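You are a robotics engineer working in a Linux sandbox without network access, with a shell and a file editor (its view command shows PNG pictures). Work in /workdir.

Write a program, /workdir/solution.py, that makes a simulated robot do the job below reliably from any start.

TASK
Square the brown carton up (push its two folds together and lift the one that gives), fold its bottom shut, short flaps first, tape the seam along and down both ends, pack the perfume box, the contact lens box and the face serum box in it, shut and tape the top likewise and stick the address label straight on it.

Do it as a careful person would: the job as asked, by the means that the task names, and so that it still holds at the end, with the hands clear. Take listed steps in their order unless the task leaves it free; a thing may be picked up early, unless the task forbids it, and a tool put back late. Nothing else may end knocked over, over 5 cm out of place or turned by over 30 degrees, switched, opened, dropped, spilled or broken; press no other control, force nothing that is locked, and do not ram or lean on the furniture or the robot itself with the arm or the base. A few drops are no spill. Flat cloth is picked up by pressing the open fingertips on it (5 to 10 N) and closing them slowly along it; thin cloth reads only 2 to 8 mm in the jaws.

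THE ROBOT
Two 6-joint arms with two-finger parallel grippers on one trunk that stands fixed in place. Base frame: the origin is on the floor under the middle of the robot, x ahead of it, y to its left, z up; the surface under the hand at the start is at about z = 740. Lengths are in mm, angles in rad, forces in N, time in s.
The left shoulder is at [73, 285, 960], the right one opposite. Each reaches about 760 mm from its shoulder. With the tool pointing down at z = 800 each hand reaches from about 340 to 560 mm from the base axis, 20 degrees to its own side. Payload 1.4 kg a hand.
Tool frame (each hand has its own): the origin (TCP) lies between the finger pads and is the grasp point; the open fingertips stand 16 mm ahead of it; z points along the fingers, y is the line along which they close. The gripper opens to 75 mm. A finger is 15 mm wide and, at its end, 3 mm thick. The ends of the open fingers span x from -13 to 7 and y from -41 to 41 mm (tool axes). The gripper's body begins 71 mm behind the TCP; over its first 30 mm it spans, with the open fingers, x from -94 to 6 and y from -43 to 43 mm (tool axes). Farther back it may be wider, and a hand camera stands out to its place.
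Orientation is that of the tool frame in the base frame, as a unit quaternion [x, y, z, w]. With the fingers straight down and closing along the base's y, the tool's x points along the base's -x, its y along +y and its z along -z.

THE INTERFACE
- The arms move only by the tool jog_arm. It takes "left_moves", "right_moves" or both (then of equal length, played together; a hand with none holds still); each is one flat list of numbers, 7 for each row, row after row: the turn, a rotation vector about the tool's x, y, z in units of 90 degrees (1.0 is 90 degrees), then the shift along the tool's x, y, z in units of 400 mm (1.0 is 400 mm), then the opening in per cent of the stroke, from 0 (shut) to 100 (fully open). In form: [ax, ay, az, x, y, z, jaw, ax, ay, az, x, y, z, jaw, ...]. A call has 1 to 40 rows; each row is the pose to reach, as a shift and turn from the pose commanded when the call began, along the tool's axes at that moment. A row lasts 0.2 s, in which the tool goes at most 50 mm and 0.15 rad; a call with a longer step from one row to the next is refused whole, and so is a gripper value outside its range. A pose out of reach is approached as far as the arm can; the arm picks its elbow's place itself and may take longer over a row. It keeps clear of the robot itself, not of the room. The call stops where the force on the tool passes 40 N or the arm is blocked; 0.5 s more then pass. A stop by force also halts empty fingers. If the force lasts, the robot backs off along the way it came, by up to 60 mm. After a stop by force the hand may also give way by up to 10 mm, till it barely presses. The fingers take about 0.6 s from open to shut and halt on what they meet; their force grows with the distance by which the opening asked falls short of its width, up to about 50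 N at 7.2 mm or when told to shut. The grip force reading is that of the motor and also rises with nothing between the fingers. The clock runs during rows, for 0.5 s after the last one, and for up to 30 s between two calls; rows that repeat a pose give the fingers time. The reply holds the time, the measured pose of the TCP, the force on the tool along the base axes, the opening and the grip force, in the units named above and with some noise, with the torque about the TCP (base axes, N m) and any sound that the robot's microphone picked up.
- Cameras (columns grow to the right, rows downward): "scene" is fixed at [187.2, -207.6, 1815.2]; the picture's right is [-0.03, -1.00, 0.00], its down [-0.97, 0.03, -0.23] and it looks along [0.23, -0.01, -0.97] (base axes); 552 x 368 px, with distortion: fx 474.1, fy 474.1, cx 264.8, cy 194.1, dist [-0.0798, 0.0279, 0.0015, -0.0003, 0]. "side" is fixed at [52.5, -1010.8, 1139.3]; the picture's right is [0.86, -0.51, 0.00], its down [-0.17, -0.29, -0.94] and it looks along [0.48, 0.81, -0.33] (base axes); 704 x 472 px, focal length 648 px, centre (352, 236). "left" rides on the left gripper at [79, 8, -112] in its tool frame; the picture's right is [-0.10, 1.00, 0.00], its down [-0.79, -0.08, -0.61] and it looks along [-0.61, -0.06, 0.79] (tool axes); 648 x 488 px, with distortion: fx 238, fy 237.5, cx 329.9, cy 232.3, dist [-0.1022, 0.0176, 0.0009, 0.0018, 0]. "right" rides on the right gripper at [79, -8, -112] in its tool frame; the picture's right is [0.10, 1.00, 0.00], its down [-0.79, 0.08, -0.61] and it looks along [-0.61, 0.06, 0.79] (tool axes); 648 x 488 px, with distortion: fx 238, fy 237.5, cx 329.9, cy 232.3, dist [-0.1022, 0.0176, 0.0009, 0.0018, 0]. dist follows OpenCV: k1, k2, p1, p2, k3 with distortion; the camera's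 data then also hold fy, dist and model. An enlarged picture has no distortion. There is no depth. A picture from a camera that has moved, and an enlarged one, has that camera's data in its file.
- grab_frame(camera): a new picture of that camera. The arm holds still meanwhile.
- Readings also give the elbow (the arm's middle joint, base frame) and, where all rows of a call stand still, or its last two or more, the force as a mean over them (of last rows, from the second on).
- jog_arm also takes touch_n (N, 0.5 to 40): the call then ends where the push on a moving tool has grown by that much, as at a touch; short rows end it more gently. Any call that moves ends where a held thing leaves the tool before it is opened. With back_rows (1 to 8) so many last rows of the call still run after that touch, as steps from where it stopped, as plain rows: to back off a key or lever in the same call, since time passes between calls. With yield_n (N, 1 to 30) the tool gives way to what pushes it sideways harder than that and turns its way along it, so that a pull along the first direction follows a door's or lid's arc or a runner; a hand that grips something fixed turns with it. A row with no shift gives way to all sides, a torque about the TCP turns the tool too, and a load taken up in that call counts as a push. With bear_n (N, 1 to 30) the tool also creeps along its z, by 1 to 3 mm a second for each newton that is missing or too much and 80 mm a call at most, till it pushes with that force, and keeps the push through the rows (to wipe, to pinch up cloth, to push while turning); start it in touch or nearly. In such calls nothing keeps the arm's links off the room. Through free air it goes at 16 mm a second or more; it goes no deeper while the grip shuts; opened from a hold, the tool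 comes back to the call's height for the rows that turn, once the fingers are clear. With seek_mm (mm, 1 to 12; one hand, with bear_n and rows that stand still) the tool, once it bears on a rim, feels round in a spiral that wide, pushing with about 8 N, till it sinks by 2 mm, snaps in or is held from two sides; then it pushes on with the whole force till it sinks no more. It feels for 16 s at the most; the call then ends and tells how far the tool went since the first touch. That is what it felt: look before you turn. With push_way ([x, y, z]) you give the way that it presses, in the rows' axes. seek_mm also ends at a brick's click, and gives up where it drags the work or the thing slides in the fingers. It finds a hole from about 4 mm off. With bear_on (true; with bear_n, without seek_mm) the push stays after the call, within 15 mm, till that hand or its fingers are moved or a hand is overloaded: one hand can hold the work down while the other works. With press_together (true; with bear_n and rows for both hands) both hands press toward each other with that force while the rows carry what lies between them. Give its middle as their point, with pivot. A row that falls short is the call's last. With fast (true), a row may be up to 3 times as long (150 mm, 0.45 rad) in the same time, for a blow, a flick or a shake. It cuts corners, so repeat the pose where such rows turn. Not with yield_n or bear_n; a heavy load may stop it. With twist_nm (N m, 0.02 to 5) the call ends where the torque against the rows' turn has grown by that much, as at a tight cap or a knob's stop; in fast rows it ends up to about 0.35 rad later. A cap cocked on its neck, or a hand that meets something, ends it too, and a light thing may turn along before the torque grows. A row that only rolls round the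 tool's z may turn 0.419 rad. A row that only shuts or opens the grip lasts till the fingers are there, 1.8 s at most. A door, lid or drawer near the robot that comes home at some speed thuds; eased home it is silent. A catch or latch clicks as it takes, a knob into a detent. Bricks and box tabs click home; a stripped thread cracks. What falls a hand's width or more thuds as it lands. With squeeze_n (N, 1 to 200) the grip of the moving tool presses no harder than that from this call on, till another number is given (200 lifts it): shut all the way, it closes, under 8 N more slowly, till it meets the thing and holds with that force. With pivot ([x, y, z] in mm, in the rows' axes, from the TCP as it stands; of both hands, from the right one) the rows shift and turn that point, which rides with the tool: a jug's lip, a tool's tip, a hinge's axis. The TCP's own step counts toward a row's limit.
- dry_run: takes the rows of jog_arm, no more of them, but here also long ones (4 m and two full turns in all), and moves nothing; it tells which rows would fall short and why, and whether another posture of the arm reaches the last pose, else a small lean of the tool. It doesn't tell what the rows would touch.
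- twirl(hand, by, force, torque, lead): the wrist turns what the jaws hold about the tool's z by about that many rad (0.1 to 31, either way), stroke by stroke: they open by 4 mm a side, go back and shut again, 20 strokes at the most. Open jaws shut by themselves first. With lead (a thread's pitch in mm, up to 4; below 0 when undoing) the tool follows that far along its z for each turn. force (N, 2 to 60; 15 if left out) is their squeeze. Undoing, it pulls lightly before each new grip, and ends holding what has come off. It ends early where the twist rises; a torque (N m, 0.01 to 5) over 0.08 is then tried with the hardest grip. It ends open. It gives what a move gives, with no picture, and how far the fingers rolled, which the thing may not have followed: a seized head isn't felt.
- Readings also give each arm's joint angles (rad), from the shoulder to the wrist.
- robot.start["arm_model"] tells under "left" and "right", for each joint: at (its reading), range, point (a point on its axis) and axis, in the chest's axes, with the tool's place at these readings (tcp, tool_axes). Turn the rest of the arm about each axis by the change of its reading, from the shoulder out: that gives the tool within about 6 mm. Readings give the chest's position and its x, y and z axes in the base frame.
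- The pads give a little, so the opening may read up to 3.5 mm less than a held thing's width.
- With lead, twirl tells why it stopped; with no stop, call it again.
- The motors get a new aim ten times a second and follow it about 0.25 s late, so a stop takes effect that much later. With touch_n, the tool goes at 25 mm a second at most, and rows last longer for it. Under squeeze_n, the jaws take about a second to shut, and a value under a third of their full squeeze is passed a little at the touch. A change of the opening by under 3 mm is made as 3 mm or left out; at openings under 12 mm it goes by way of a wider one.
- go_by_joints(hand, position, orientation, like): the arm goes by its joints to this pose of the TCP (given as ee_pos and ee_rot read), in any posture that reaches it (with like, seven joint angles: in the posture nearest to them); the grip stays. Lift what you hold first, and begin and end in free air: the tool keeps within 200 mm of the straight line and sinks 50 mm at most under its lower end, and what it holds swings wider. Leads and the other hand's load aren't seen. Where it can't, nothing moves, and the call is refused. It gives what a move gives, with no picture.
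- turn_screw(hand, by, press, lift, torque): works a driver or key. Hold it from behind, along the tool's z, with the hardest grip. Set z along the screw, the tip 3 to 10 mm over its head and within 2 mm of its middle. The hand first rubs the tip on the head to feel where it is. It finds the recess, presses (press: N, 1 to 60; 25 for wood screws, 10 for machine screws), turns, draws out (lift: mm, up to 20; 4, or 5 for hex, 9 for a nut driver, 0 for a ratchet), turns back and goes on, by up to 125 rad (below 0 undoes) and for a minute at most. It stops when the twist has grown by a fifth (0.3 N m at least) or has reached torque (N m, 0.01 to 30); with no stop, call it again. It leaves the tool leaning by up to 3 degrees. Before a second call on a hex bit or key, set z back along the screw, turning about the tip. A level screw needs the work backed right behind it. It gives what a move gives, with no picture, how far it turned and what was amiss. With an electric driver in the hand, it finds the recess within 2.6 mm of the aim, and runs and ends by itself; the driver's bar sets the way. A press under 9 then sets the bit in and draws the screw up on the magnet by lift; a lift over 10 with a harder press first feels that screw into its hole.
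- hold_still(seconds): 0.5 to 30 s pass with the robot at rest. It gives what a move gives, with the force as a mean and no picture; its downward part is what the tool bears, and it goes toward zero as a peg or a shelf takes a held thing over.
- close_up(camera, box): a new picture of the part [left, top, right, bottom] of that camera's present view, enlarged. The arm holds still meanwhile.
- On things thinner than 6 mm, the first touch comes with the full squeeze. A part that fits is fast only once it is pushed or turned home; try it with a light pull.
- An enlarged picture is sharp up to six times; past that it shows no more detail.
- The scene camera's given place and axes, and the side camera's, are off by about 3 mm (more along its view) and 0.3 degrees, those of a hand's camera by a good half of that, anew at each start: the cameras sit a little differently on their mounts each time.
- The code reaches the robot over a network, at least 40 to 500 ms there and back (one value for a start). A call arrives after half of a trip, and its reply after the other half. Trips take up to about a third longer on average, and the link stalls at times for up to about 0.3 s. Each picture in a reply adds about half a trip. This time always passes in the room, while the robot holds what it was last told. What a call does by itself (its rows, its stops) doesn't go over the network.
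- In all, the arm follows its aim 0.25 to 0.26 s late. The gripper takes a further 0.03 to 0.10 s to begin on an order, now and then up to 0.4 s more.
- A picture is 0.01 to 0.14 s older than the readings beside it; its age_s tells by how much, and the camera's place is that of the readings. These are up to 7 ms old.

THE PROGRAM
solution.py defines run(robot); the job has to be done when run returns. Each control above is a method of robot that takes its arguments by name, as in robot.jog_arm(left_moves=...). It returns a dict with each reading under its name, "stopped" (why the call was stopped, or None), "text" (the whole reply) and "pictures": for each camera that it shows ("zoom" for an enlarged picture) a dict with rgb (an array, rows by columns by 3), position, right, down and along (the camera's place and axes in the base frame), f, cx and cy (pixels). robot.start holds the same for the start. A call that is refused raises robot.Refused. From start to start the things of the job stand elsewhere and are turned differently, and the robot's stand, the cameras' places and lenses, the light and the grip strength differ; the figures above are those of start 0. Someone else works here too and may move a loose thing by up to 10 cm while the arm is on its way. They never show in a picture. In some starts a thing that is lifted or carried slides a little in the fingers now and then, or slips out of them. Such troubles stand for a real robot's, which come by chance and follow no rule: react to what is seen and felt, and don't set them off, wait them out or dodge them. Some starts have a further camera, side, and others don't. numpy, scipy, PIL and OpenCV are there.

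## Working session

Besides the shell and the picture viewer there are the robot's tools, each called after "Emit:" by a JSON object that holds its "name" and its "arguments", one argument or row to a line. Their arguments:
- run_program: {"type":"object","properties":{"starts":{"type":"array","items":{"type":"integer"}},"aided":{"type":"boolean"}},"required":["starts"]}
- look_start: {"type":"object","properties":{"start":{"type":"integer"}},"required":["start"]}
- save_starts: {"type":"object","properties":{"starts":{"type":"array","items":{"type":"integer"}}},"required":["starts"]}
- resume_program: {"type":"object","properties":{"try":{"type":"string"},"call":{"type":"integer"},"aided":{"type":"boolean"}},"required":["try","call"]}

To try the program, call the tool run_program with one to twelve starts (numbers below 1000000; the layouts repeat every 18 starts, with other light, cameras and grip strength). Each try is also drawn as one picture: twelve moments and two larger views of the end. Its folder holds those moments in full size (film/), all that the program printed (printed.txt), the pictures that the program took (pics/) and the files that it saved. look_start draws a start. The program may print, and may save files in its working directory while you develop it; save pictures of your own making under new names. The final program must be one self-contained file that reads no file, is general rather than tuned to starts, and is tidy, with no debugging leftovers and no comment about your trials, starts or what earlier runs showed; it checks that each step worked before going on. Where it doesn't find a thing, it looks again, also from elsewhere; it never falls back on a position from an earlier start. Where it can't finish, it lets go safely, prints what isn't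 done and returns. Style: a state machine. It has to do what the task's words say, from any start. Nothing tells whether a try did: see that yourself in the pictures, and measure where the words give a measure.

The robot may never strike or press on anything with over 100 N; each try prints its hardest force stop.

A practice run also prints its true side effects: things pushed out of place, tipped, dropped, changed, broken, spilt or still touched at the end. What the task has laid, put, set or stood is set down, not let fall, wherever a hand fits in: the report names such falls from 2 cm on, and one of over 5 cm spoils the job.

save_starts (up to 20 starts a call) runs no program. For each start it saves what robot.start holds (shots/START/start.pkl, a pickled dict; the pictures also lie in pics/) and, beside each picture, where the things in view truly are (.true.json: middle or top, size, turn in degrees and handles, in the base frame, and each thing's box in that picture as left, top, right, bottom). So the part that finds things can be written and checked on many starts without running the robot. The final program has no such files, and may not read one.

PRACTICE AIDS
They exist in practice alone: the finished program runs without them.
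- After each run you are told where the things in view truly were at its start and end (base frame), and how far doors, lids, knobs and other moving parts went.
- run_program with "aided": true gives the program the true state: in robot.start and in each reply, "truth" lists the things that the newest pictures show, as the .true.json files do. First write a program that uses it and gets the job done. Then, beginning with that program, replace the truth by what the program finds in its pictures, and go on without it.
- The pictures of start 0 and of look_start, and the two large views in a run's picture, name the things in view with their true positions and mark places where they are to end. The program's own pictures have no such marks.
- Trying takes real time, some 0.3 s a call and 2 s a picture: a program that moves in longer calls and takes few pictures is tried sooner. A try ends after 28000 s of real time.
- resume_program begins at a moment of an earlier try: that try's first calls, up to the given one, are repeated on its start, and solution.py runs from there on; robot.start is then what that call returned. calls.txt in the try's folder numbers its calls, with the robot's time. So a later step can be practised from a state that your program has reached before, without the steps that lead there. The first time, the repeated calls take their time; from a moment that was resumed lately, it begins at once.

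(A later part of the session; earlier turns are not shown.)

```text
truly, parts that move: brown carton left wall turns from 90 (shut) to 0 (open) degrees: 2 at the start, 2 to 135 on the way, 89.3 at the end; brown carton left bottom flap turns from 90 (shut) to 0 (open) degrees: 0 at the start, 0 to 139.6 on the way, 89.7 at the end; brown carton left top flap turns from 90 (shut) to 0 (open) degrees: 0 at the start, 0 to 139.5 on the way, 89.9 at the end; brown carton front bottom flap turns from 90 (shut) to 0 (open) degrees: 0 at the start, -25.2 to 90.3 on the way, 90 at the end; brown carton front top flap turns from 90 (shut) to 0 (open) degrees: 0 at the start, -20.5 to 90.3 on the way, 90.2 at the end; brown carton back wall turns from 90 (shut) to 0 (open) degrees: 178 at the start, 45 to 178 on the way, 90.7 at the end; brown carton back bottom flap turns from 90 (shut) to 0 (open) degrees: 0 at the start, -18 to 90.3 on the way, 90 at the end; brown carton back top flap turns from 90 (shut) to 0 (open) degrees: 0 at the start, -23 to 90.3 on the way, 90.2 at the end
The carton is packed, taped and labelled.

start 9007: the program ran to its end; ended at 2152 s after 1111 calls; force stops 0; side effects: none; picture: runs/111_start9007/film.png
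truly, at the start (base frame, mm): brown carton middle [400.0, -65.0, 742.0], turned -90.0 degrees; perfume box middle [387.0, 112.0, 758.0], turned 179.0 degrees; brown carton inside top [355.0, -65.0, 818.0], turned -90.0 degrees; contact lens box middle [488.0, 273.0, 753.0], turned 177.0 degrees; face serum box middle [404.0, 296.0, 757.0], turned -89.0 degrees; address label middle [498.0, 150.0, 815.0], turned -90.0 degrees; brown carton left bottom flap middle [315.0, -35.0, 748.0], turned to 0.0 degrees (shut 90.0, open 0.0); brown carton front bottom flap middle [311.0, -65.0, 742.0], turned to 0.0 degrees (shut 90.0, open 0.0); brown carton left wall middle [400.0, -35.0, 748.0], turned to 2.0 degrees (shut 90.0, open 0.0); brown carton back bottom flap middle [311.0, -215.0, 751.0], turned to 0.0 degrees (shut 90.0, open 0.0); brown carton right bottom flap middle [315.0, -245.0, 744.0], turned to -0.0 degrees (shut 90.0, open 0.0); brown carton back wall middle [400.0, -215.0, 751.0], turned to 178.0 degrees (shut 90.0, open 0.0); brown carton left top flap middle [485.0, -35.0, 748.0], turned to 0.0 degrees (shut 90.0, open 0.0); brown carton front top flap middle [489.0, -65.0, 742.0], turned to 0.0 degrees (shut 90.0, open 0.0); brown carton right wall middle [400.0, -245.0, 744.0], turned to 2.0 degrees (shut 90.0, open 0.0); brown carton back top flap middle [489.0, -215.0, 751.0], turned to 0.0 degrees (shut 90.0, open 0.0)
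truly, at the end (base frame, mm): brown carton middle [419.0, -92.0, 792.0], turned -51.0 degrees; perfume box middle [372.0, -146.0, 765.0], turned -50.0 degrees; brown carton inside top [360.0, -140.0, 748.0], turned -51.0 degrees; contact lens box middle [325.0, -182.0, 760.0], turned -51.0 degrees; face serum box middle [410.0, -114.0, 764.0], turned -53.0 degrees; address label middle [338.0, -170.0, 845.0], turned -141.0 degrees; red tape gun middle [421.0, -480.0, 769.0], turned 11.0 degrees
truly, parts that move: brown carton left bottom flap turns from 90 (shut) to 0 (open) degrees: 0 at the start, 0 to 138.6 on the way, 89.7 at the end; brown carton front bottom flap turns from 90 (shut) to 0 (open) degrees: 0 at the start, -25 to 90.3 on the way, 90 at the end; brown carton left wall turns from 90 (shut) to 0 (open) degrees: 2 at the start, 2 to 135 on the way, 88.8 at the end; brown carton back bottom flap turns from 90 (shut) to 0 (open) degrees: 0 at the start, -15.4 to 90.3 on the way, 90 at the end; brown carton right bottom flap turns from 90 (shut) to 0 (open) degrees: -0 at the start, -0 to 146.6 on the way, 89.7 at the end; brown carton back wall turns from 90 (shut) to 0 (open) degrees: 178 at the start, 45 to 178 on the way, 91.2 at the end; brown carton left top flap turns from 90 (shut) to 0 (open) degrees: 0 at the start, -1.3 to 137.8 on the way, 89.9 at the end; brown carton front top flap turns from 90 (shut) to 0 (open) degrees: 0 at the start, -19.6 to 90.3 on the way, 90.2 at the end
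square: neither fold gave
tape: stopped in row 1 (right hand): the held thing left the tool
The carton is packed, taped and labelled.

start 9008: the program ran to its end; ended at 1636 s after 914 calls; force stops 0; side effects: none; picture: runs/111_start9008/film.png
truly, at the start (base frame, mm): brown carton middle [340.0, -108.0, 742.0], turned -79.0 degrees; perfume box middle [357.0, 194.0, 758.0], turned 119.0 degrees; brown carton inside top [296.0, -117.0, 818.0], turned -79.0 degrees; contact lens box middle [272.0, 184.0, 753.0], turned 95.0 degrees; face serum box middle [526.0, 264.0, 757.0], turned -100.0 degrees; address label middle [535.0, 101.0, 815.0], turned -118.0 degrees; brown carton left wall middle [334.0, -79.0, 748.0], turned to 2.0 degrees (shut 90.0, open 0.0); brown carton left bottom flap middle [251.0, -96.0, 748.0], turned to 0.0 degrees (shut 90.0, open 0.0); brown carton front bottom flap middle [253.0, -126.0, 742.0], turned to 0.0 degrees (shut 90.0, open 0.0); brown carton left top flap middle [417.0, -62.0, 748.0], turned to 0.0 degrees (shut 90.0, open 0.0); brown carton front top flap middle [427.0, -91.0, 742.0], turned to 0.0 degrees (shut 90.0, open 0.0); brown carton back wall middle [370.0, -255.0, 751.0], turned to 178.0 degrees (shut 90.0, open 0.0); brown carton back bottom flap middle [283.0, -273.0, 751.0], turned to 0.0 degrees (shut 90.0, open 0.0); brown carton right wall middle [376.0, -285.0, 744.0], turned to 2.0 degrees (shut 90.0, open 0.0); brown carton back top flap middle [457.0, -238.0, 751.0], turned to 0.0 degrees (shut 90.0, open 0.0); brown carton right bottom flap middle [293.0, -302.0, 744.0], turned to -0.0 degrees (shut 90.0, open 0.0)
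truly, at the end (base frame, mm): brown carton middle [426.0, -97.0, 792.0], turned -51.0 degrees; perfume box middle [382.0, -144.0, 765.0], turned -51.0 degrees; brown carton inside top [366.0, -145.0, 748.0], turned -51.0 degrees; contact lens box middle [328.0, -176.0, 760.0], turned 125.0 degrees; face serum box middle [413.0, -111.0, 764.0], turned -51.0 degrees; address label middle [343.0, -170.0, 845.0], turned -141.0 degrees; red tape gun middle [455.0, -497.0, 769.0], turned 22.0 degrees
truly, parts that move: brown carton left wall turns from 90 (shut) to 0 (open) degrees: 2 at the start, 2 to 135 on the way, 89 at the end; brown carton left bottom flap turns from 90 (shut) to 0 (open) degrees: 0 at the start, 0 to 137.4 on the way, 89.7 at the end; brown carton front bottom flap turns from 90 (shut) to 0 (open) degrees: 0 at the start, -24.4 to 90.3 on the way, 90 at the end; brown carton left top flap turns from 90 (shut) to 0 (open) degrees: 0 at the start, -0.8 to 137.7 on the way, 89.9 at the end; brown carton front top flap turns from 90 (shut) to 0 (open) degrees: 0 at the start, -21.1 to 90.3 on the way, 90.2 at the end; brown carton back wall turns from 90 (shut) to 0 (open) degrees: 178 at the start, 45 to 178 on the way, 91 at the end; brown carton back bottom flap turns from 90 (shut) to 0 (open) degrees: 0 at the start, -18.3 to 90.3 on the way, 90 at the end; brown carton right wall turns from 90 (shut) to 0 (open) degrees: 2 at the start, 2 to 135 on the way, 89 at the end
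pack: no room to move the contact lens box
The carton is packed, taped and labelled.

start 9009: the program ran to its end; ended at 1668 s after 944 calls; force stops 0; side effects: none; picture: runs/111_start9009/film.png
truly, at the start (base frame, mm): brown carton middle [379.0, -207.0, 742.0], turned -80.0 degrees; perfume box middle [392.0, 32.0, 758.0], turned -9.0 degrees; brown carton inside top [335.0, -214.0, 818.0], turned -80.0 degrees; contact lens box middle [308.0, 148.0, 753.0], turned 18.0 degrees; face serum box middle [498.0, 141.0, 757.0], turned -77.0 degrees; address label middle [508.0, -18.0, 815.0], turned -83.0 degrees; brown carton left bottom flap middle [290.0, -192.0, 748.0], turned to 0.0 degrees (shut 90.0, open 0.0); brown carton front bottom flap middle [292.0, -222.0, 742.0], turned to 0.0 degrees (shut 90.0, open 0.0); brown carton left wall middle [374.0, -177.0, 748.0], turned to 2.0 degrees (shut 90.0, open 0.0); brown carton back bottom flap middle [317.0, -370.0, 751.0], turned to 0.0 degrees (shut 90.0, open 0.0); brown carton back wall middle [405.0, -354.0, 751.0], turned to 178.0 degrees (shut 90.0, open 0.0); brown carton right bottom flap middle [327.0, -398.0, 744.0], turned to -0.0 degrees (shut 90.0, open 0.0); brown carton left top flap middle [458.0, -162.0, 748.0], turned to 0.0 degrees (shut 90.0, open 0.0); brown carton front top flap middle [467.0, -191.0, 742.0], turned to 0.0 degrees (shut 90.0, open 0.0); brown carton right wall middle [410.0, -384.0, 744.0], turned to 2.0 degrees (shut 90.0, open 0.0); brown carton back top flap middle [493.0, -339.0, 751.0], turned to 0.0 degrees (shut 90.0, open 0.0)
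truly, at the end (base frame, mm): brown carton middle [454.0, -238.0, 792.0], turned -78.0 degrees; perfume box middle [387.0, -258.0, 765.0], turned 104.0 degrees; brown carton inside top [379.0, -255.0, 748.0], turned -78.0 degrees; contact lens box middle [331.0, -271.0, 760.0], turned 102.0 degrees; face serum box middle [437.0, -248.0, 764.0], turned 103.0 degrees; address label middle [340.0, -267.0, 845.0], turned -167.0 degrees; brown carton right wall middle [403.0, -360.0, 792.0], turned to 88.8 degrees (shut 90.0, open 0.0); brown carton right top flap middle [394.0, -323.0, 838.0], turned to 91.9 degrees (shut 90.0, open 0.0); red tape gun middle [478.0, -605.0, 769.0], turned -8.0 degrees; brown carton back wall middle [305.0, -274.0, 792.0], turned to 91.2 degrees (shut 90.0, open 0.0); brown carton back top flap middle [342.0, -266.0, 843.0], turned to 90.3 degrees (shut 90.0, open 0.0); brown carton right bottom flap middle [394.0, -323.0, 745.0], turned to 89.7 degrees (shut 90.0, open 0.0); folded pyjama top middle [420.0, 897.0, 771.0], turned -89.0 degrees; brown carton back bottom flap middle [342.0, -266.0, 742.0], turned to 90.0 degrees (shut 90.0, open 0.0); folded pyjama top middle [412.0, 900.0, 750.0], turned -91.0 degrees
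truly, parts that move: brown carton left bottom flap turns from 90 (shut) to 0 (open) degrees: 0 at the start, 0 to 142.4 on the way, 89.7 at the end; brown carton front bottom flap turns from 90 (shut) to 0 (open) degrees: 0 at the start, -24.5 to 90.3 on the way, 90 at the end; brown carton left wall turns from 90 (shut) to 0 (open) degrees: 2 at the start, 2 to 135 on the way, 88.8 at the end; brown carton back bottom flap turns from 90 (shut) to 0 (open) degrees: 0 at the start, -25.5 to 90.3 on the way, 90 at the end; brown carton back wall turns from 90 (shut) to 0 (open) degrees: 178 at the start, 45 to 178 on the way, 91.2 at the end; brown carton right bottom flap turns from 90 (shut) to 0 (open) degrees: -0 at the start, -0 to 148.3 on the way, 89.7 at the end; brown carton left top flap turns from 90 (shut) to 0 (open) degrees: 0 at the start, 0 to 142.9 on the way, 90 at the end; brown carton front top flap turns from 90 (shut) to 0 (open) degrees: 0 at the start, -13.2 to 90.3 on the way, 90.2 at the end
The carton is packed, taped and labelled.

start 9010: the program ran to its end; ended at 1778 s after 961 calls; force stops 0; side effects: none; picture: runs/111_start9010/film.png
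truly, at the start (base frame, mm): brown carton middle [389.0, -74.0, 742.0], turned -124.0 degrees; perfume box middle [240.0, 118.0, 758.0], turned 168.0 degrees; brown carton inside top [353.0, -49.0, 818.0], turned -124.0 degrees; contact lens box middle [336.0, 159.0, 753.0], turned -84.0 degrees; face serum box middle [448.0, 312.0, 757.0], turned 167.0 degrees; address label middle [482.0, 176.0, 815.0], turned -94.0 degrees; brown carton front bottom flap middle [316.0, -24.0, 742.0], turned to 0.0 degrees (shut 90.0, open 0.0); brown carton left bottom flap middle [336.0, -1.0, 748.0], turned to 0.0 degrees (shut 90.0, open 0.0); brown carton back wall middle [305.0, -198.0, 751.0], turned to 178.0 degrees (shut 90.0, open 0.0); brown carton back bottom flap middle [231.0, -148.0, 751.0], turned to 0.0 degrees (shut 90.0, open 0.0); brown carton left wall middle [407.0, -49.0, 748.0], turned to 2.0 degrees (shut 90.0, open 0.0); brown carton right wall middle [288.0, -223.0, 744.0], turned to 2.0 degrees (shut 90.0, open 0.0); label feeder middle [515.0, 173.0, 777.0], turned -94.0 degrees; brown carton front top flap middle [463.0, -124.0, 742.0], turned to 0.0 degrees (shut 90.0, open 0.0); brown carton left top flap middle [477.0, -97.0, 748.0], turned to 0.0 degrees (shut 90.0, open 0.0); brown carton back top flap middle [378.0, -248.0, 751.0], turned to 0.0 degrees (shut 90.0, open 0.0)
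truly, at the end (base frame, mm): brown carton middle [420.0, -92.0, 792.0], turned -52.0 degrees; perfume box middle [368.0, -137.0, 765.0], turned -51.0 degrees; brown carton inside top [360.0, -140.0, 748.0], turned -52.0 degrees; contact lens box middle [319.0, -174.0, 760.0], turned 128.0 degrees; face serum box middle [412.0, -112.0, 764.0], turned -52.0 degrees; address label middle [330.0, -169.0, 845.0], turned -141.0 degrees; red tape gun middle [372.0, -429.0, 769.0], turned 0.0 degrees
truly, parts that move: brown carton front bottom flap turns from 90 (shut) to 0 (open) degrees: 0 at the start, -25.5 to 90.3 on the way, 90 at the end; brown carton left bottom flap turns from 90 (shut) to 0 (open) degrees: 0 at the start, 0 to 142.6 on the way, 89.7 at the end; brown carton back wall turns from 90 (shut) to 0 (open) degrees: 178 at the start, 45 to 178 on the way, 91.7 at the end; brown carton back bottom flap turns from 90 (shut) to 0 (open) degrees: 0 at the start, -14.7 to 90.3 on the way, 90 at the end; brown carton left wall turns from 90 (shut) to 0 (open) degrees: 2 at the start, 2 to 135 on the way, 88.3 at the end; brown carton right wall turns from 90 (shut) to 0 (open) degrees: 2 at the start, 2 to 135 on the way, 88.3 at the end; brown carton front top flap turns from 90 (shut) to 0 (open) degrees: 0 at the start, -22.9 to 90.3 on the way, 90.2 at the end; brown carton left top flap turns from 90 (shut) to 0 (open) degrees: 0 at the start, -1.4 to 143 on the way, 90 at the end
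The carton is packed, taped and labelled.

start 9011: the program ran to its end; ended at 1764 s after 968 calls; force stops 0; side effects: none; picture: runs/111_start9011/film.png
truly, at the start (base frame, mm): brown carton middle [440.0, -175.0, 742.0], turned -86.0 degrees; perfume box middle [399.0, 2.0, 758.0], turned -91.0 degrees; brown carton inside top [396.0, -178.0, 818.0], turned -86.0 degrees; contact lens box middle [464.0, 203.0, 753.0], turned -175.0 degrees; face serum box middle [294.0, 295.0, 757.0], turned 16.0 degrees; address label middle [498.0, 100.0, 815.0], turned -90.0 degrees; brown carton left bottom flap middle [354.0, -151.0, 748.0], turned to 0.0 degrees (shut 90.0, open 0.0); brown carton front bottom flap middle [352.0, -181.0, 742.0], turned to 0.0 degrees (shut 90.0, open 0.0); brown carton left wall middle [438.0, -145.0, 748.0], turned to 2.0 degrees (shut 90.0, open 0.0); brown carton back bottom flap middle [363.0, -331.0, 751.0], turned to 0.0 degrees (shut 90.0, open 0.0); brown carton right bottom flap middle [369.0, -360.0, 744.0], turned to -0.0 degrees (shut 90.0, open 0.0); brown carton back wall middle [451.0, -324.0, 751.0], turned to 178.0 degrees (shut 90.0, open 0.0); brown carton left top flap middle [523.0, -138.0, 748.0], turned to 0.0 degrees (shut 90.0, open 0.0); brown carton front top flap middle [529.0, -168.0, 742.0], turned to 0.0 degrees (shut 90.0, open 0.0); brown carton right wall middle [454.0, -354.0, 744.0], turned to 2.0 degrees (shut 90.0, open 0.0); brown carton back top flap middle [540.0, -318.0, 751.0], turned to 0.0 degrees (shut 90.0, open 0.0)
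truly, at the end (base frame, mm): brown carton middle [420.0, -99.0, 792.0], turned -51.0 degrees; perfume box middle [370.0, -147.0, 765.0], turned 130.0 degrees; brown carton inside top [360.0, -147.0, 748.0], turned -51.0 degrees; contact lens box middle [324.0, -186.0, 760.0], turned -51.0 degrees; face serum box middle [409.0, -116.0, 764.0], turned 128.0 degrees; address label middle [338.0, -178.0, 845.0], turned -139.0 degrees; red tape gun middle [421.0, -534.0, 769.0], turned 21.0 degrees
truly, parts that move: brown carton left bottom flap turns from 90 (shut) to 0 (open) degrees: 0 at the start, 0 to 138.2 on the way, 89.7 at the end; brown carton front bottom flap turns from 90 (shut) to 0 (open) degrees: 0 at the start, -23.5 to 90.3 on the way, 90 at the end; brown carton left wall turns from 90 (shut) to 0 (open) degrees: 2 at the start, 2 to 135 on the way, 88.9 at the end; brown carton back bottom flap turns from 90 (shut) to 0 (open) degrees: 0 at the start, -25.9 to 90.3 on the way, 90 at the end; brown carton right bottom flap turns from 90 (shut) to 0 (open) degrees: -0 at the start, -0 to 147.2 on the way, 89.7 at the end; brown carton back wall turns from 90 (shut) to 0 (open) degrees: 178 at the start, 45 to 178 on the way, 91.1 at the end; brown carton left top flap turns from 90 (shut) to 0 (open) degrees: 0 at the start, -1.4 to 138.7 on the way, 89.9 at the end; brown carton front top flap turns from 90 (shut) to 0 (open) degrees: 0 at the start, -22.4 to 90.3 on the way, 90.2 at the end
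pack: the contact lens box isn't where it was
The carton is packed, taped and labelled.
```

```bash
cd /workdir && cat /tmp/mcout.txt; python3 verify.py 111_ 2>&1 | tail -15
```

```text
(no output)
```

View /tmp/a.png

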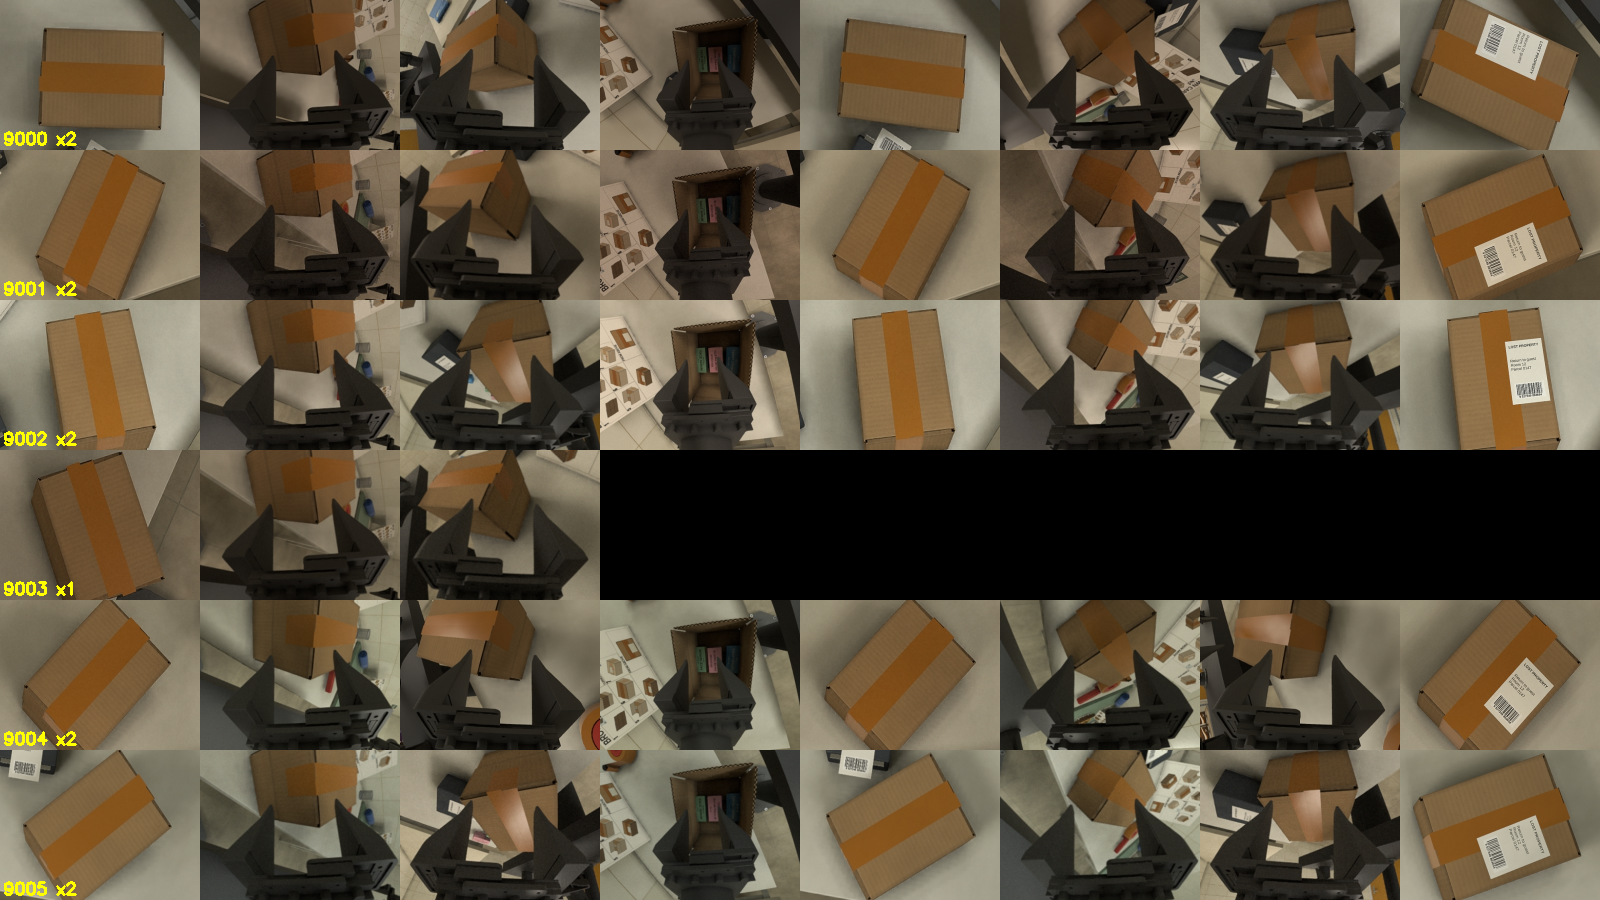

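View /tmp/b.png

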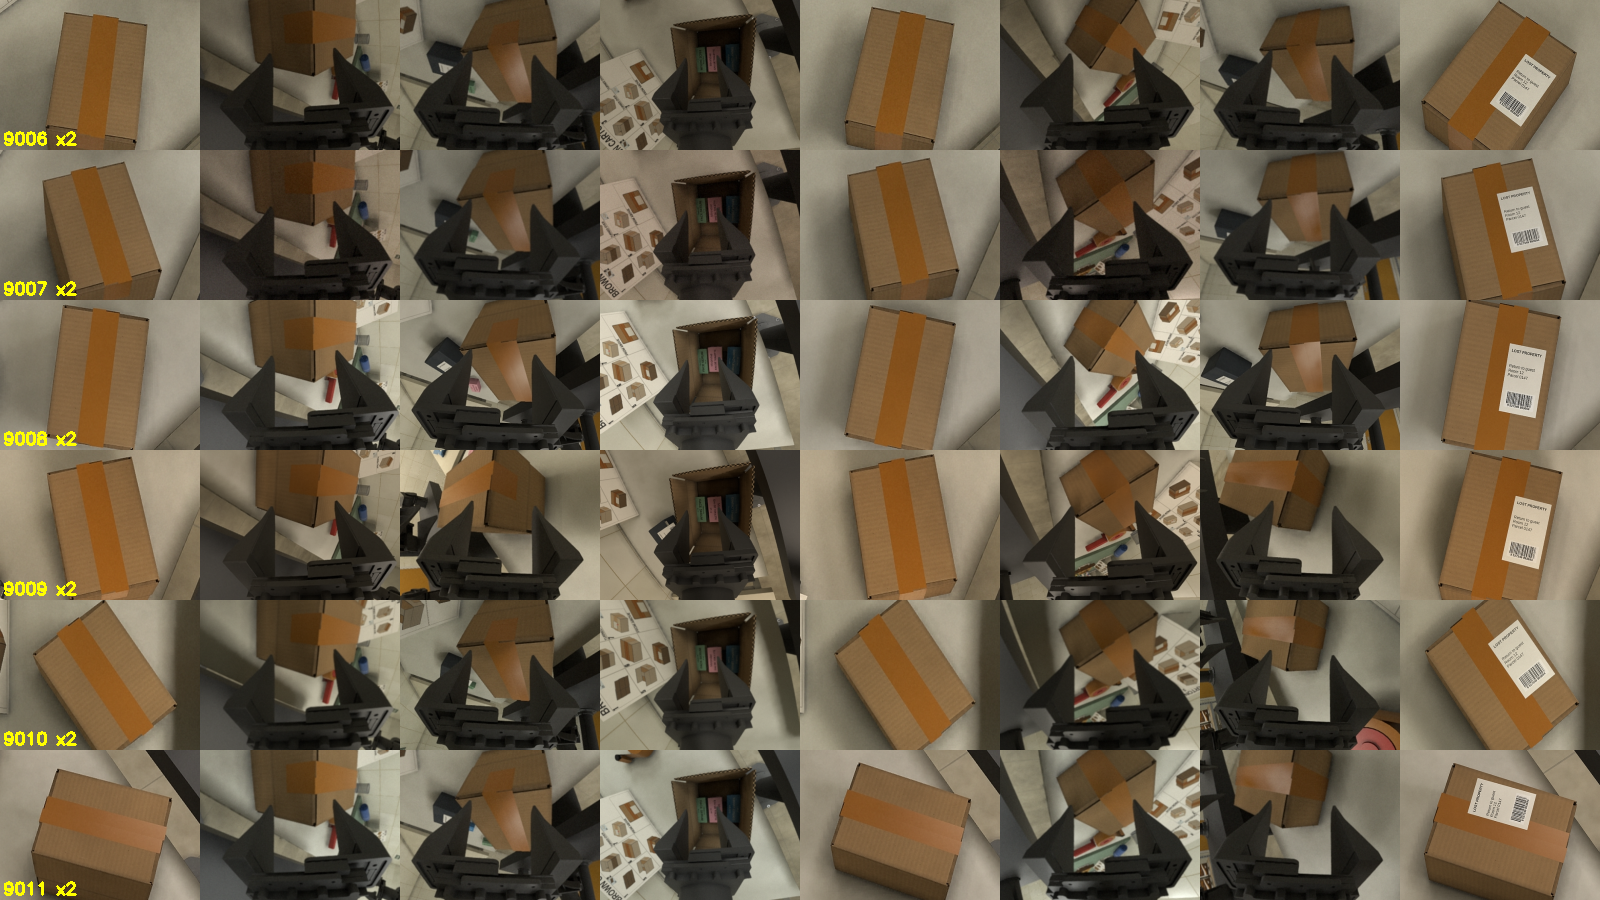

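```bash
cd /workdir && cat dev/pack.py; sed -n '/    def pack(self)/,/    def peel_label/p' dev/job.py
```

```text
# ---------------------------------------------------------------- the goods

FLOOR, OFF_MIDDLE, PACKING_PITCH, BOX_SQUEEZE = TABLE + 2 * BOARD, 30.0, 20.0, 18
OVER_CARTON = TABLE + 225
# Grips on a box, as (pitch, distance from its middle, end toward the camera, roll).
PACKING_GRIP = [(PACKING_PITCH, OFF_MIDDLE, end, 0) for end in (1, -1)]
LEVEL_GRIP, ROLLED_GRIP = (choices((10, 20, -5, -20, 35, -35), (0, OFF_MIDDLE, -OFF_MIDDLE), (1, -1), rolls) for rolls in ((0,), (9, -9)))
# For each box in turn: where it goes in across the carton, and where the fingers then begin to sweep it aside.
LANES, MIDDLE_LANE = ((12, -16), (-12, 20), (1, None)), 5.0


def over(axis, point, pitch, roll=0.0):
    """The tool over a point, its camera toward a level axis and its top leaning away from that by pitch."""
    return pose(rot(axis, roll * DEG + 1e-9) @ rot(np.cross(Z, axis), -pitch * DEG + 1e-9) @ frame(-Z, axis), point)


def grip_height(half):
    return max(2 * half[2] - 8, 22)


def good_posture(arms, places, half, boxes, hand=LEFT, grips=PACKING_GRIP):
    """A grip on a box that lies at each of these places in turn; at(place, height)."""

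    def at(option, B, up=0):
        pitch, off, end, roll = option
        point = B[:3, 3] + (grip_height(half) - half[2] + up) * Z
        return over(end * B[:3, 0], point + off * end * B[:3, 0], pitch, roll)

    stops = [(B, up) for ups in ((0, 70), (23, 46)) for B in places for up in ups]
    return choose(arms, hand, at, grips, lambda at: [(at(*stop), boxes, []) for stop in stops], 2 * half[1] + 22, 8)


def box_load(grip, half):
    """The balls of a box in the hand, level and drooping from the place of the grip."""
    along = np.linspace(-1, 1, 4) * (half[0] - 18)
    return carried(grip, np.array([(x, 0, -droop * abs(x - grip[0, 3]), 23) for x in along for droop in (0, 0.6)]))


def pick(arms, eyes, hand, name, box, at, boxes):
    """Closes in on a box, keeping it in view, and lifts it. Returns it as it lay."""
    B, half = box
    arms.grip(hand, min(2 * half[1] + 24, STROKE), squeeze_n=200)
    arms.travel(hand, at(B, 70), boxes + [box], keep=15, guarded=False)
    for heights in ((34,), (17, 8, 0), ()):
        view = eyes.look(hand)
        seen, share = fit_good(view, name, (B, half))
        note("good", name, seen[0][:2, 3] - B[:2, 3], seen[1], share, coloured(view, GOODS[name][0], *seen), coloured(view, GOODS[name][0], B, half))
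        seen = seen if share > 0.35 else (B, half)
        there = apart(seen[0], B)[0] < 20 and coloured(view, GOODS[name][0], *seen) > (0.7 if heights else 0.25)
        B, half = seen if heights else (B, half)
        if not there or not arms.lower(hand, [at(B, up) for up in heights]):
            raise Trouble(f"the {name} isn't where it was")
    arms.settle({hand: at(B)}, tries=1)
    arms.grip(hand, 0, squeeze_n=BOX_SQUEEZE)
    note("gripped", arms.gap(hand))
    if abs(arms.gap(hand) - 2 * half[1] + 1) > 6:
        raise Trouble(f"the fingers missed the {name}")
    arms.load[hand] = box_load(inv(B) @ at(B), half)
    arms.move(hand, at(B, 70), speed=70)
    return B, half


def box_balls(B, half):
    return carried(inv(B), np.array([(x * (half[0] - half[1] / 2), 0, 0, half[1]) for x in np.linspace(-1, 1, 5)]))


def push_posture(arms, hand, B, half, far, boxes):
    """Fingertips behind a box that is to be pushed so far along its length; at(distance gone, height)."""
    way = B[:3, 0] * np.sign(far)

    def at(option, gone, up=0):
        return placed(over(way, B[:3, 3], *option)[:3, :3], B[:3, 3] + (gone - half[0]) * way + (12 + up - half[2]) * Z, (5, 0, 16))

    stops = [*product((-20, abs(far)), (0, 70, 35)), (abs(far) / 2, 0)]
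    options = choices((10, 25, 0, 40), (0, 12, -12, 25, -25))
    return choose(arms, hand, at, options, lambda at: [(at(*stop), boxes, []) for stop in stops], 14, 8)


def push_box(arms, hand, box, far, boxes):
    at = need(push_posture(arms, hand, *box, far, boxes), "push a box")
    arms.grip(hand, 14, squeeze_n=200)
    arms.travel(hand, at(-20, 70), boxes + [box], keep=15, guarded=False)
    if arms.lower(hand, [at(-20, up) for up in (35, 20, 8, 0)]):
        arms.move(hand, at(abs(far)), at(abs(far) - 10), speed=40)
    arms.back_off(hand, Z)


def release(arms, hand, opening):
    arms.grip(hand, opening, squeeze_n=200)
    arms.load[hand] = None


def set_aside(arms, hand, at, B, half, boxes):
    """Sets the held box down on the table at B."""
    arms.travel(hand, at(B, 70), boxes, keep=15, guarded=False)
    arms.settle({hand: at(B, 70)}, tries=1)
    arms.lower(hand, [shifted(arms.aim(hand), -down * Z) for down in (40, 60, 70)], 50)
    release(arms, hand, 2 * half[1] + 20)
    arms.back_off(hand, Z)


def in_carton(K, across, z):
    """The left hand in the open carton, so far beyond its middle."""
    point = vec(*K.middle[:2], z) + across * K.far - (OFF_MIDDLE + 3) * K.left
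    return over(-K.left, point, PACKING_PITCH, 10 + 0.38 * across)


def packing_spare(arms, K, boxes):
    sides = K.without(*[(BOTTOM, i) for i in range(4)])
    steps = [(in_carton(K, across, z), boxes, sides) for across in (12, -12) for z in (OVER_CARTON, 860, FLOOR + 24)]
    return score(arms, LEFT, steps, 46, None, 20, -np.inf) - 2


class Packer:
    """The left hand in the open carton; its stops are (across, z), as in in_carton."""

    def __init__(self, arms, K, across, boxes):
        self.arms, self.K, self.across = arms, K, across
        above = in_carton(K, across, OVER_CARTON)
        arms.travel(LEFT, above, boxes + K.panels(), keep=10)
        arms.settle({LEFT: above}, tries=1)
        self.trim = arms.aim(LEFT) @ inv(above)

    def poses(self, stops):
        return [self.trim @ in_carton(self.K, *stop) for stop in stops]

    def go(self, *stops, **options):
        self.arms.move(LEFT, *self.poses(stops), **options)

    def enter(self, height, asides):
        """Goes down to that height, trying some lanes beside its own. Tells whether it got there."""
        lower, lane = partial(self.arms.lower, LEFT), self.across
        if not lower(self.poses((lane, z) for z in np.linspace(OVER_CARTON, height + 60, 8)[1:])):
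            self.leave()
            raise Trouble("the hand has met a flap")
        for aside in asides:
            self.go((self.across, height + 60), (lane + aside, height + 60), speed=70)
            self.across = lane + aside
            if lower(self.poses((self.across, height + up) for up in (45, 35, 25, 16, 8))):
                self.go((self.across, height), speed=70)
                return True
        return False

    def sweep(self):
        """Opens the fingers toward the middle lane, which pushes the boxes to the long walls."""
        self.go((MIDDLE_LANE, FLOOR + 26), speed=30, jaws={LEFT: 40})
        self.arms.grip(LEFT, 56)
        self.arms.grip(LEFT, 48)

    def leave(self):
        self.go((MIDDLE_LANE, OVER_CARTON), speed=100)


def put_in(arms, K, half, lane, boxes, on_top):
    """Sets the held box down in the carton, on top of others only if that is allowed, and sweeps it aside unless it is the last."""
    across, beside = lane
    packer, height = Packer(arms, K, across, boxes), FLOOR + grip_height(half)
    free = packer.enter(height, (0, -7, 7))
    note("in", packer.across - across, free, arms.miss(LEFT, in_carton(K, packer.across, height)), arms.gap(LEFT))
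    if free or on_top:
        release(arms, LEFT, 2 * half[1] + 9)
    if free and beside is not None:
        packer.go((packer.across, FLOOR + 58), speed=60)
        arms.grip(LEFT, 0)
        packer.go((beside, FLOOR + 58), (beside, FLOOR + 26), speed=50)
        packer.sweep()
    packer.leave()
    if not (free or on_top):
        raise Trouble("the boxes in the carton leave no room")


def make_room(arms, K, boxes):
    arms.grip(LEFT, 0, squeeze_n=200)
    packer = Packer(arms, K, MIDDLE_LANE, boxes)
    if packer.enter(FLOOR + 26, (0, -14, 14, -26)):
        packer.sweep()
    packer.leave()


def packed(view, K):
    """The goods that a picture shows in the carton, where it is dark and the walls' light makes them browner."""
    inside = face(pose(frame(Z, K.left), K.middle), -95, 95, -70, 70, -15)
    masks = {name: view.mask(colour, 0.05) | view.mask(0.7 * vec(*colour) + 0.3 * vec(*BROWN_BOARD, 0), 0.05)
             for name, (colour, _) in GOODS.items()}
    note("packed", [shows(view, masks[name], inside)[0] for name in GOODS])
    return [name for name in GOODS if shows(view, masks[name], inside)[0] > 0.03]
    def pack(self):
        arms = self.arms
        name = next((name for name in GOODS if name not in self.inside), None)
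        self.see(flaps=8)
        if name is None:
            return self.fold_shorts
        failures = self.attempt(f"pack the {name}", 7)
        self.bring(PACKING_PLACES, lambda N: packing_spare(arms, N, self.around()))
        if failures > 0 and len(self.inside) == 2 or failures > 1 and self.inside:
            make_room(arms, self.K, self.around())
        self.see_good(name)
        B, half = self.goods[name]
        posture = good_posture(arms, [B], half, self.everything(name))
        if posture.spare < 2:
            self.put_aside(name)
            return self.pack
        self.take(name, LEFT, posture)
        put_in(arms, self.K, self.goods[name][1], LANES[len(self.inside)], self.around(name), failures > 3)
        self.good_held = None
        self.look_inside()
        return self.pack

    def look_inside(self):
        """Notes the boxes that the left hand's camera sees in the carton."""
        self.arms.grip(LEFT, 48, squeeze_n=200)
        self.arms.travel(LEFT, in_carton(self.K, MIDDLE_LANE, OVER_CARTON), self.everything(), keep=10, guarded=False)
        for name in packed(self.eyes.look(LEFT), self.K):
            if name not in self.inside:
                self.inside.append(name)
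                del self.goods[name]
        note("inside", self.inside)

    def peel_label(self):
```

```bash
cd /workdir && cat > /tmp/t.py <<'E'
import sys,glob,cv2,numpy as np
run=sys.argv[1];a,b=int(sys.argv[2]),int(sys.argv[3])
calls=[l.split() for l in open(run+'/calls.txt') if l[0].isdigit()]
fs=[f for f in sorted(glob.glob(run+'/pics/*.png'),key=lambda f:int(f.split('/')[-1].split('_')[0])) if not f.split('/')[-1].startswith('000')]
pc=[c for c in calls if c[-1] in('grab_frame','close_up')]
print(len(fs),len(pc))
ims=[]
for c,f in zip(pc,fs):
    if a<=int(c[0])<=b and (len(sys.argv)<5 or any(k in f for k in sys.argv[4].split(','))):
        i=cv2.resize(cv2.imread(f),(320,240));cv2.putText(i,f'{c[0]} t{float(c[1]):.0f}',(4,20),0,.6,(0,255,255),2);ims.append(i)
ims=ims[:30];ims+=[ims[0]*0]*(-len(ims)%5)
cv2.imwrite('/tmp/a.png',np.vstack([np.hstack(ims[i:i+5]) for i in range(0,len(ims),5)]))
E
cp /tmp/t.py seq.py; python3 seq.py runs/111_start9003 690 800; head -3 runs/111_start9003/calls.txt; grep -n "def lower" -A18 dev/arms.py;  sed -n '/    def take(self/,/^    def [a-z_]*(self/p' dev/job.py;  sed -n '/    def set_down(self/,/^    def [a-z_]*(self/p' dev/job.py
```

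```text
225 225
1 3.4 s jog_arm
2 7.6 s jog_arm
3 7.8 s grab_frame
176:    def lower(self, hand, poses, speed=70.0):
177-        """Takes the hand down pose by pose. Tells whether it got there, or has come to bear on something and gone no farther."""
178-        free = self.miss(hand)[2]
179-        for T in poses:
180-            self.move(hand, T, speed=speed)
181-            if self.miss(hand)[2] > free + 6:
182-                return False
183-        return True
184-
185-    def back_off(self, hand, way=None):
186-        """Draws the hand back from where it stands, as far as it can: along its fingers unless a way is given, else upward."""
187-        T = self.at(hand)
188-        room = min(self.own_room(hand, T, self.balls(hand, T)), 10) - 1
189-
190-        def free(P):
191-            return self.solve(hand, P)[1] > 0.01 and self.own_room(hand, P, self.balls(hand, P)) > room
192-
193-        ways = (-T[:3, 2] if way is None else way, unit(Z - T[:3, 2]), Z)
194-        stops = max((list(takewhile(free, [shifted(T, d * w) for d in (0, 15, 30, 45, 60)])) for w in ways), key=len)
--
299:    def lowered(self, hand, way, boxes):
300-        """The same way, but as low over the table as there is room."""
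301-        others = self.balls(OTHER[hand])
302-
303-        def free(T):
304-            return self.solve(hand, T)[1] > 0.1 and self.room(hand, T, boxes, others) > 30
305-
306-        depths = vec(0, *[15 * len(list(takewhile(free, [shifted(T, -d * Z) for d in range(15, 181, 15)]))) for T in way[1:-1]], 0)
307-        steps = np.arange(len(depths))
308-        return [shifted(T, -np.min(depths + 12 * np.abs(steps - n)) * Z) for n, T in enumerate(way)]
309-
310-    def travel(self, hand, goal, boxes, keep=20.0, guarded=True, low=False):
311-        """Takes the hand to a pose, and lets the guard see whether the work is still where it was."""
312-        self.regain(hand)
313-        way = self.route(hand, goal, boxes, keep)
314-        self.follow({hand: self.lowered(hand, way, boxes) if low else way}, 220, 0.65)
315-        self.regain(hand)
316-        if guarded and self.guard:
317-            self.guard()
    def take(self, name, hand, posture):
        at = need(posture, f"take the {name}")
        self.good_held = name, hand, at
        with trying(self.arms, hand, at):
            self.goods[name] = pick(self.arms, self.eyes, hand, name, self.goods[name], at, self.everything(name))

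    def set_down(self):
    def set_down(self):
        name, hand, at = self.good_held
        set_aside(self.arms, hand, at, *self.goods[name], self.everything(name))
        self.good_held = None

    # -------- the states

    def find_flat(self):
```

View /tmp/a.png

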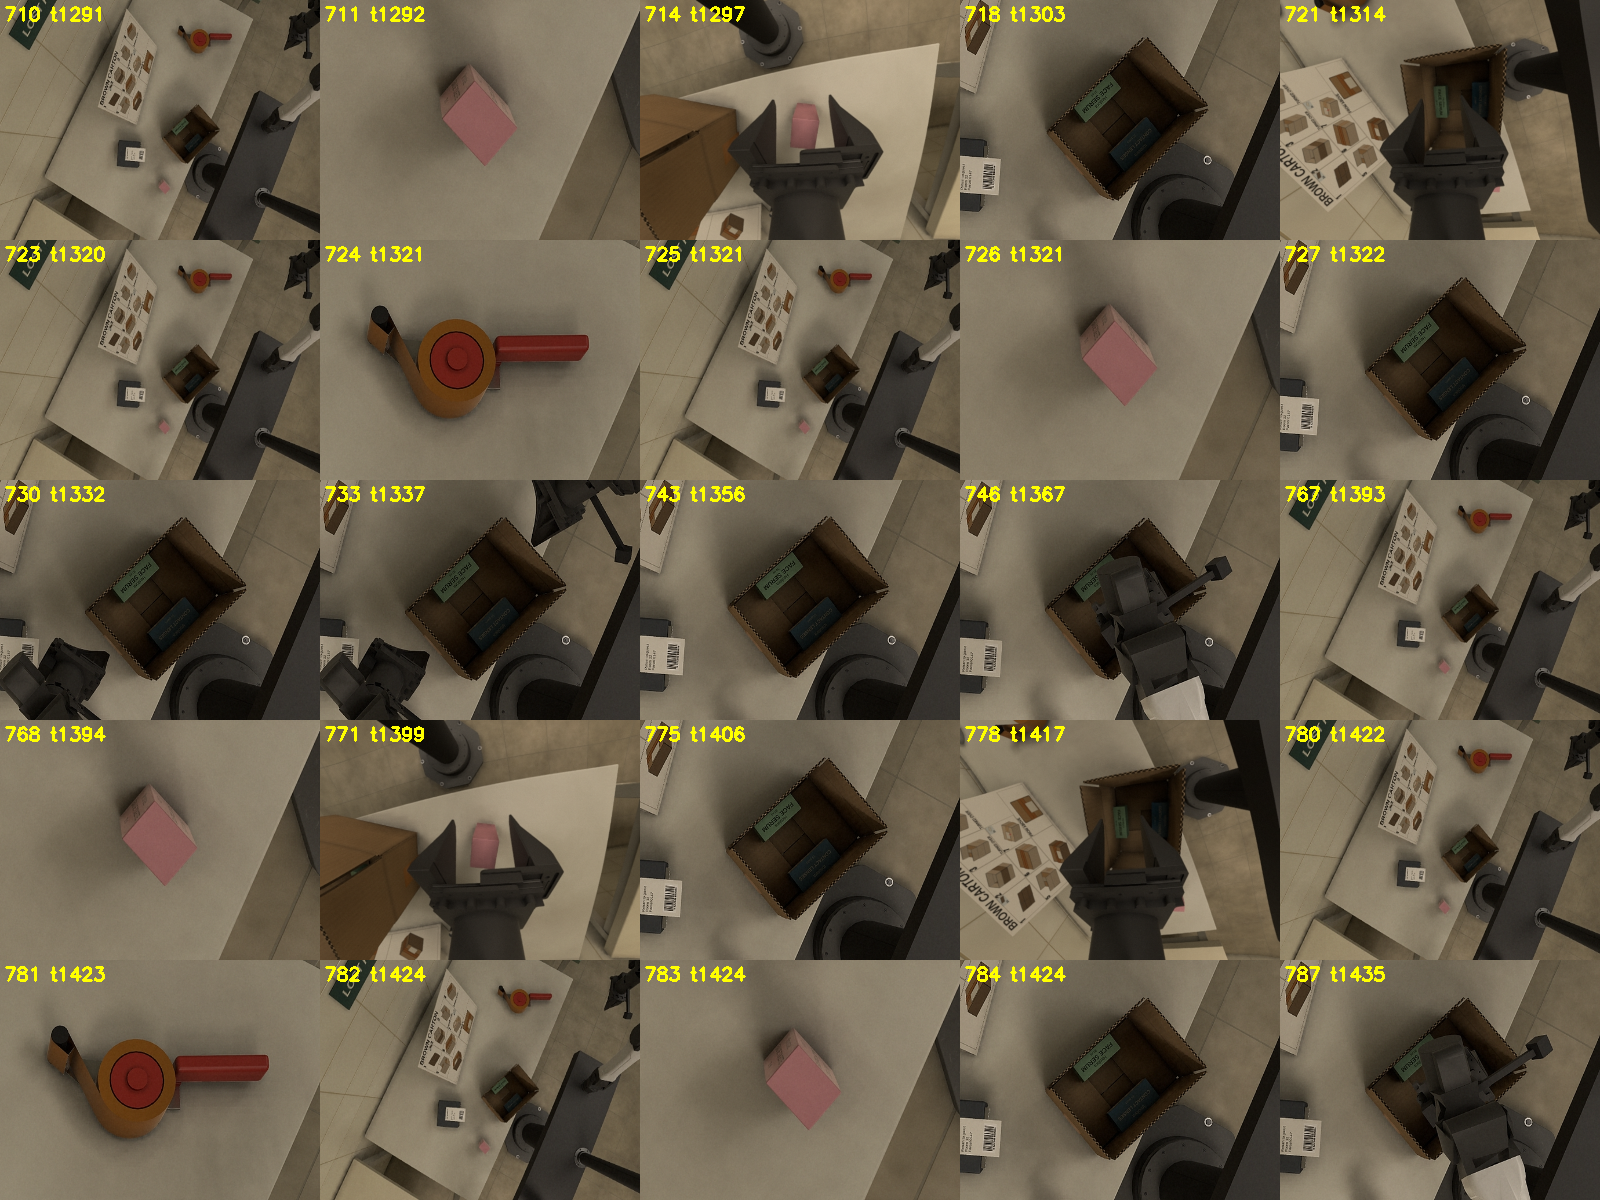

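```bash
cd /workdir && python3 seq.py runs/111_start9003 590 690; awk '$1>=590 && $1<=690 {printf "%s:%d%s ", $1,$2,($4=="jog_arm"?"":"p")}' runs/111_start9003/calls.txt
```

```text
225 225
590:1097p 591:1098p 592:1098p 593:1099p 594:1099p 595:1104 596:1109 597:1110p 598:1111 599:1112 600:1113 601:1114 602:1115 603:1116 604:1117 605:1118 606:1119 607:1120 608:1121 609:1122 610:1123 611:1123 612:1124 613:1125 614:1127 615:1128 616:1131 617:1136 618:1136p 619:1137p 620:1138 621:1145 622:1145p 623:1146 624:1147p 625:1148 626:1149 627:1150 628:1150p 629:1151 630:1153 631:1155 632:1158 633:1159 634:1161 635:1168 636:1168p 637:1173 638:1179 639:1179p 640:1185 641:1185p 642:1186p 643:1186p 644:1187p 645:1187p 646:1192 647:1197 648:1197p 649:1198 650:1200 651:1201 652:1202 653:1203 654:1204 655:1205 656:1206 657:1207 658:1208 659:1209 660:1209 661:1210 662:1211 663:1212 664:1213 665:1215 666:1215 667:1218 668:1224 669:1224p 670:1224p 671:1225 672:1229 673:1229p 674:1230 675:1232 676:1236 677:1236p 678:1241 679:1246 680:1247p 681:1252 682:1252p 683:1253p 684:1254p 685:1254p 686:1254p 687:1259 688:1264 689:1264p 690:1266 
```

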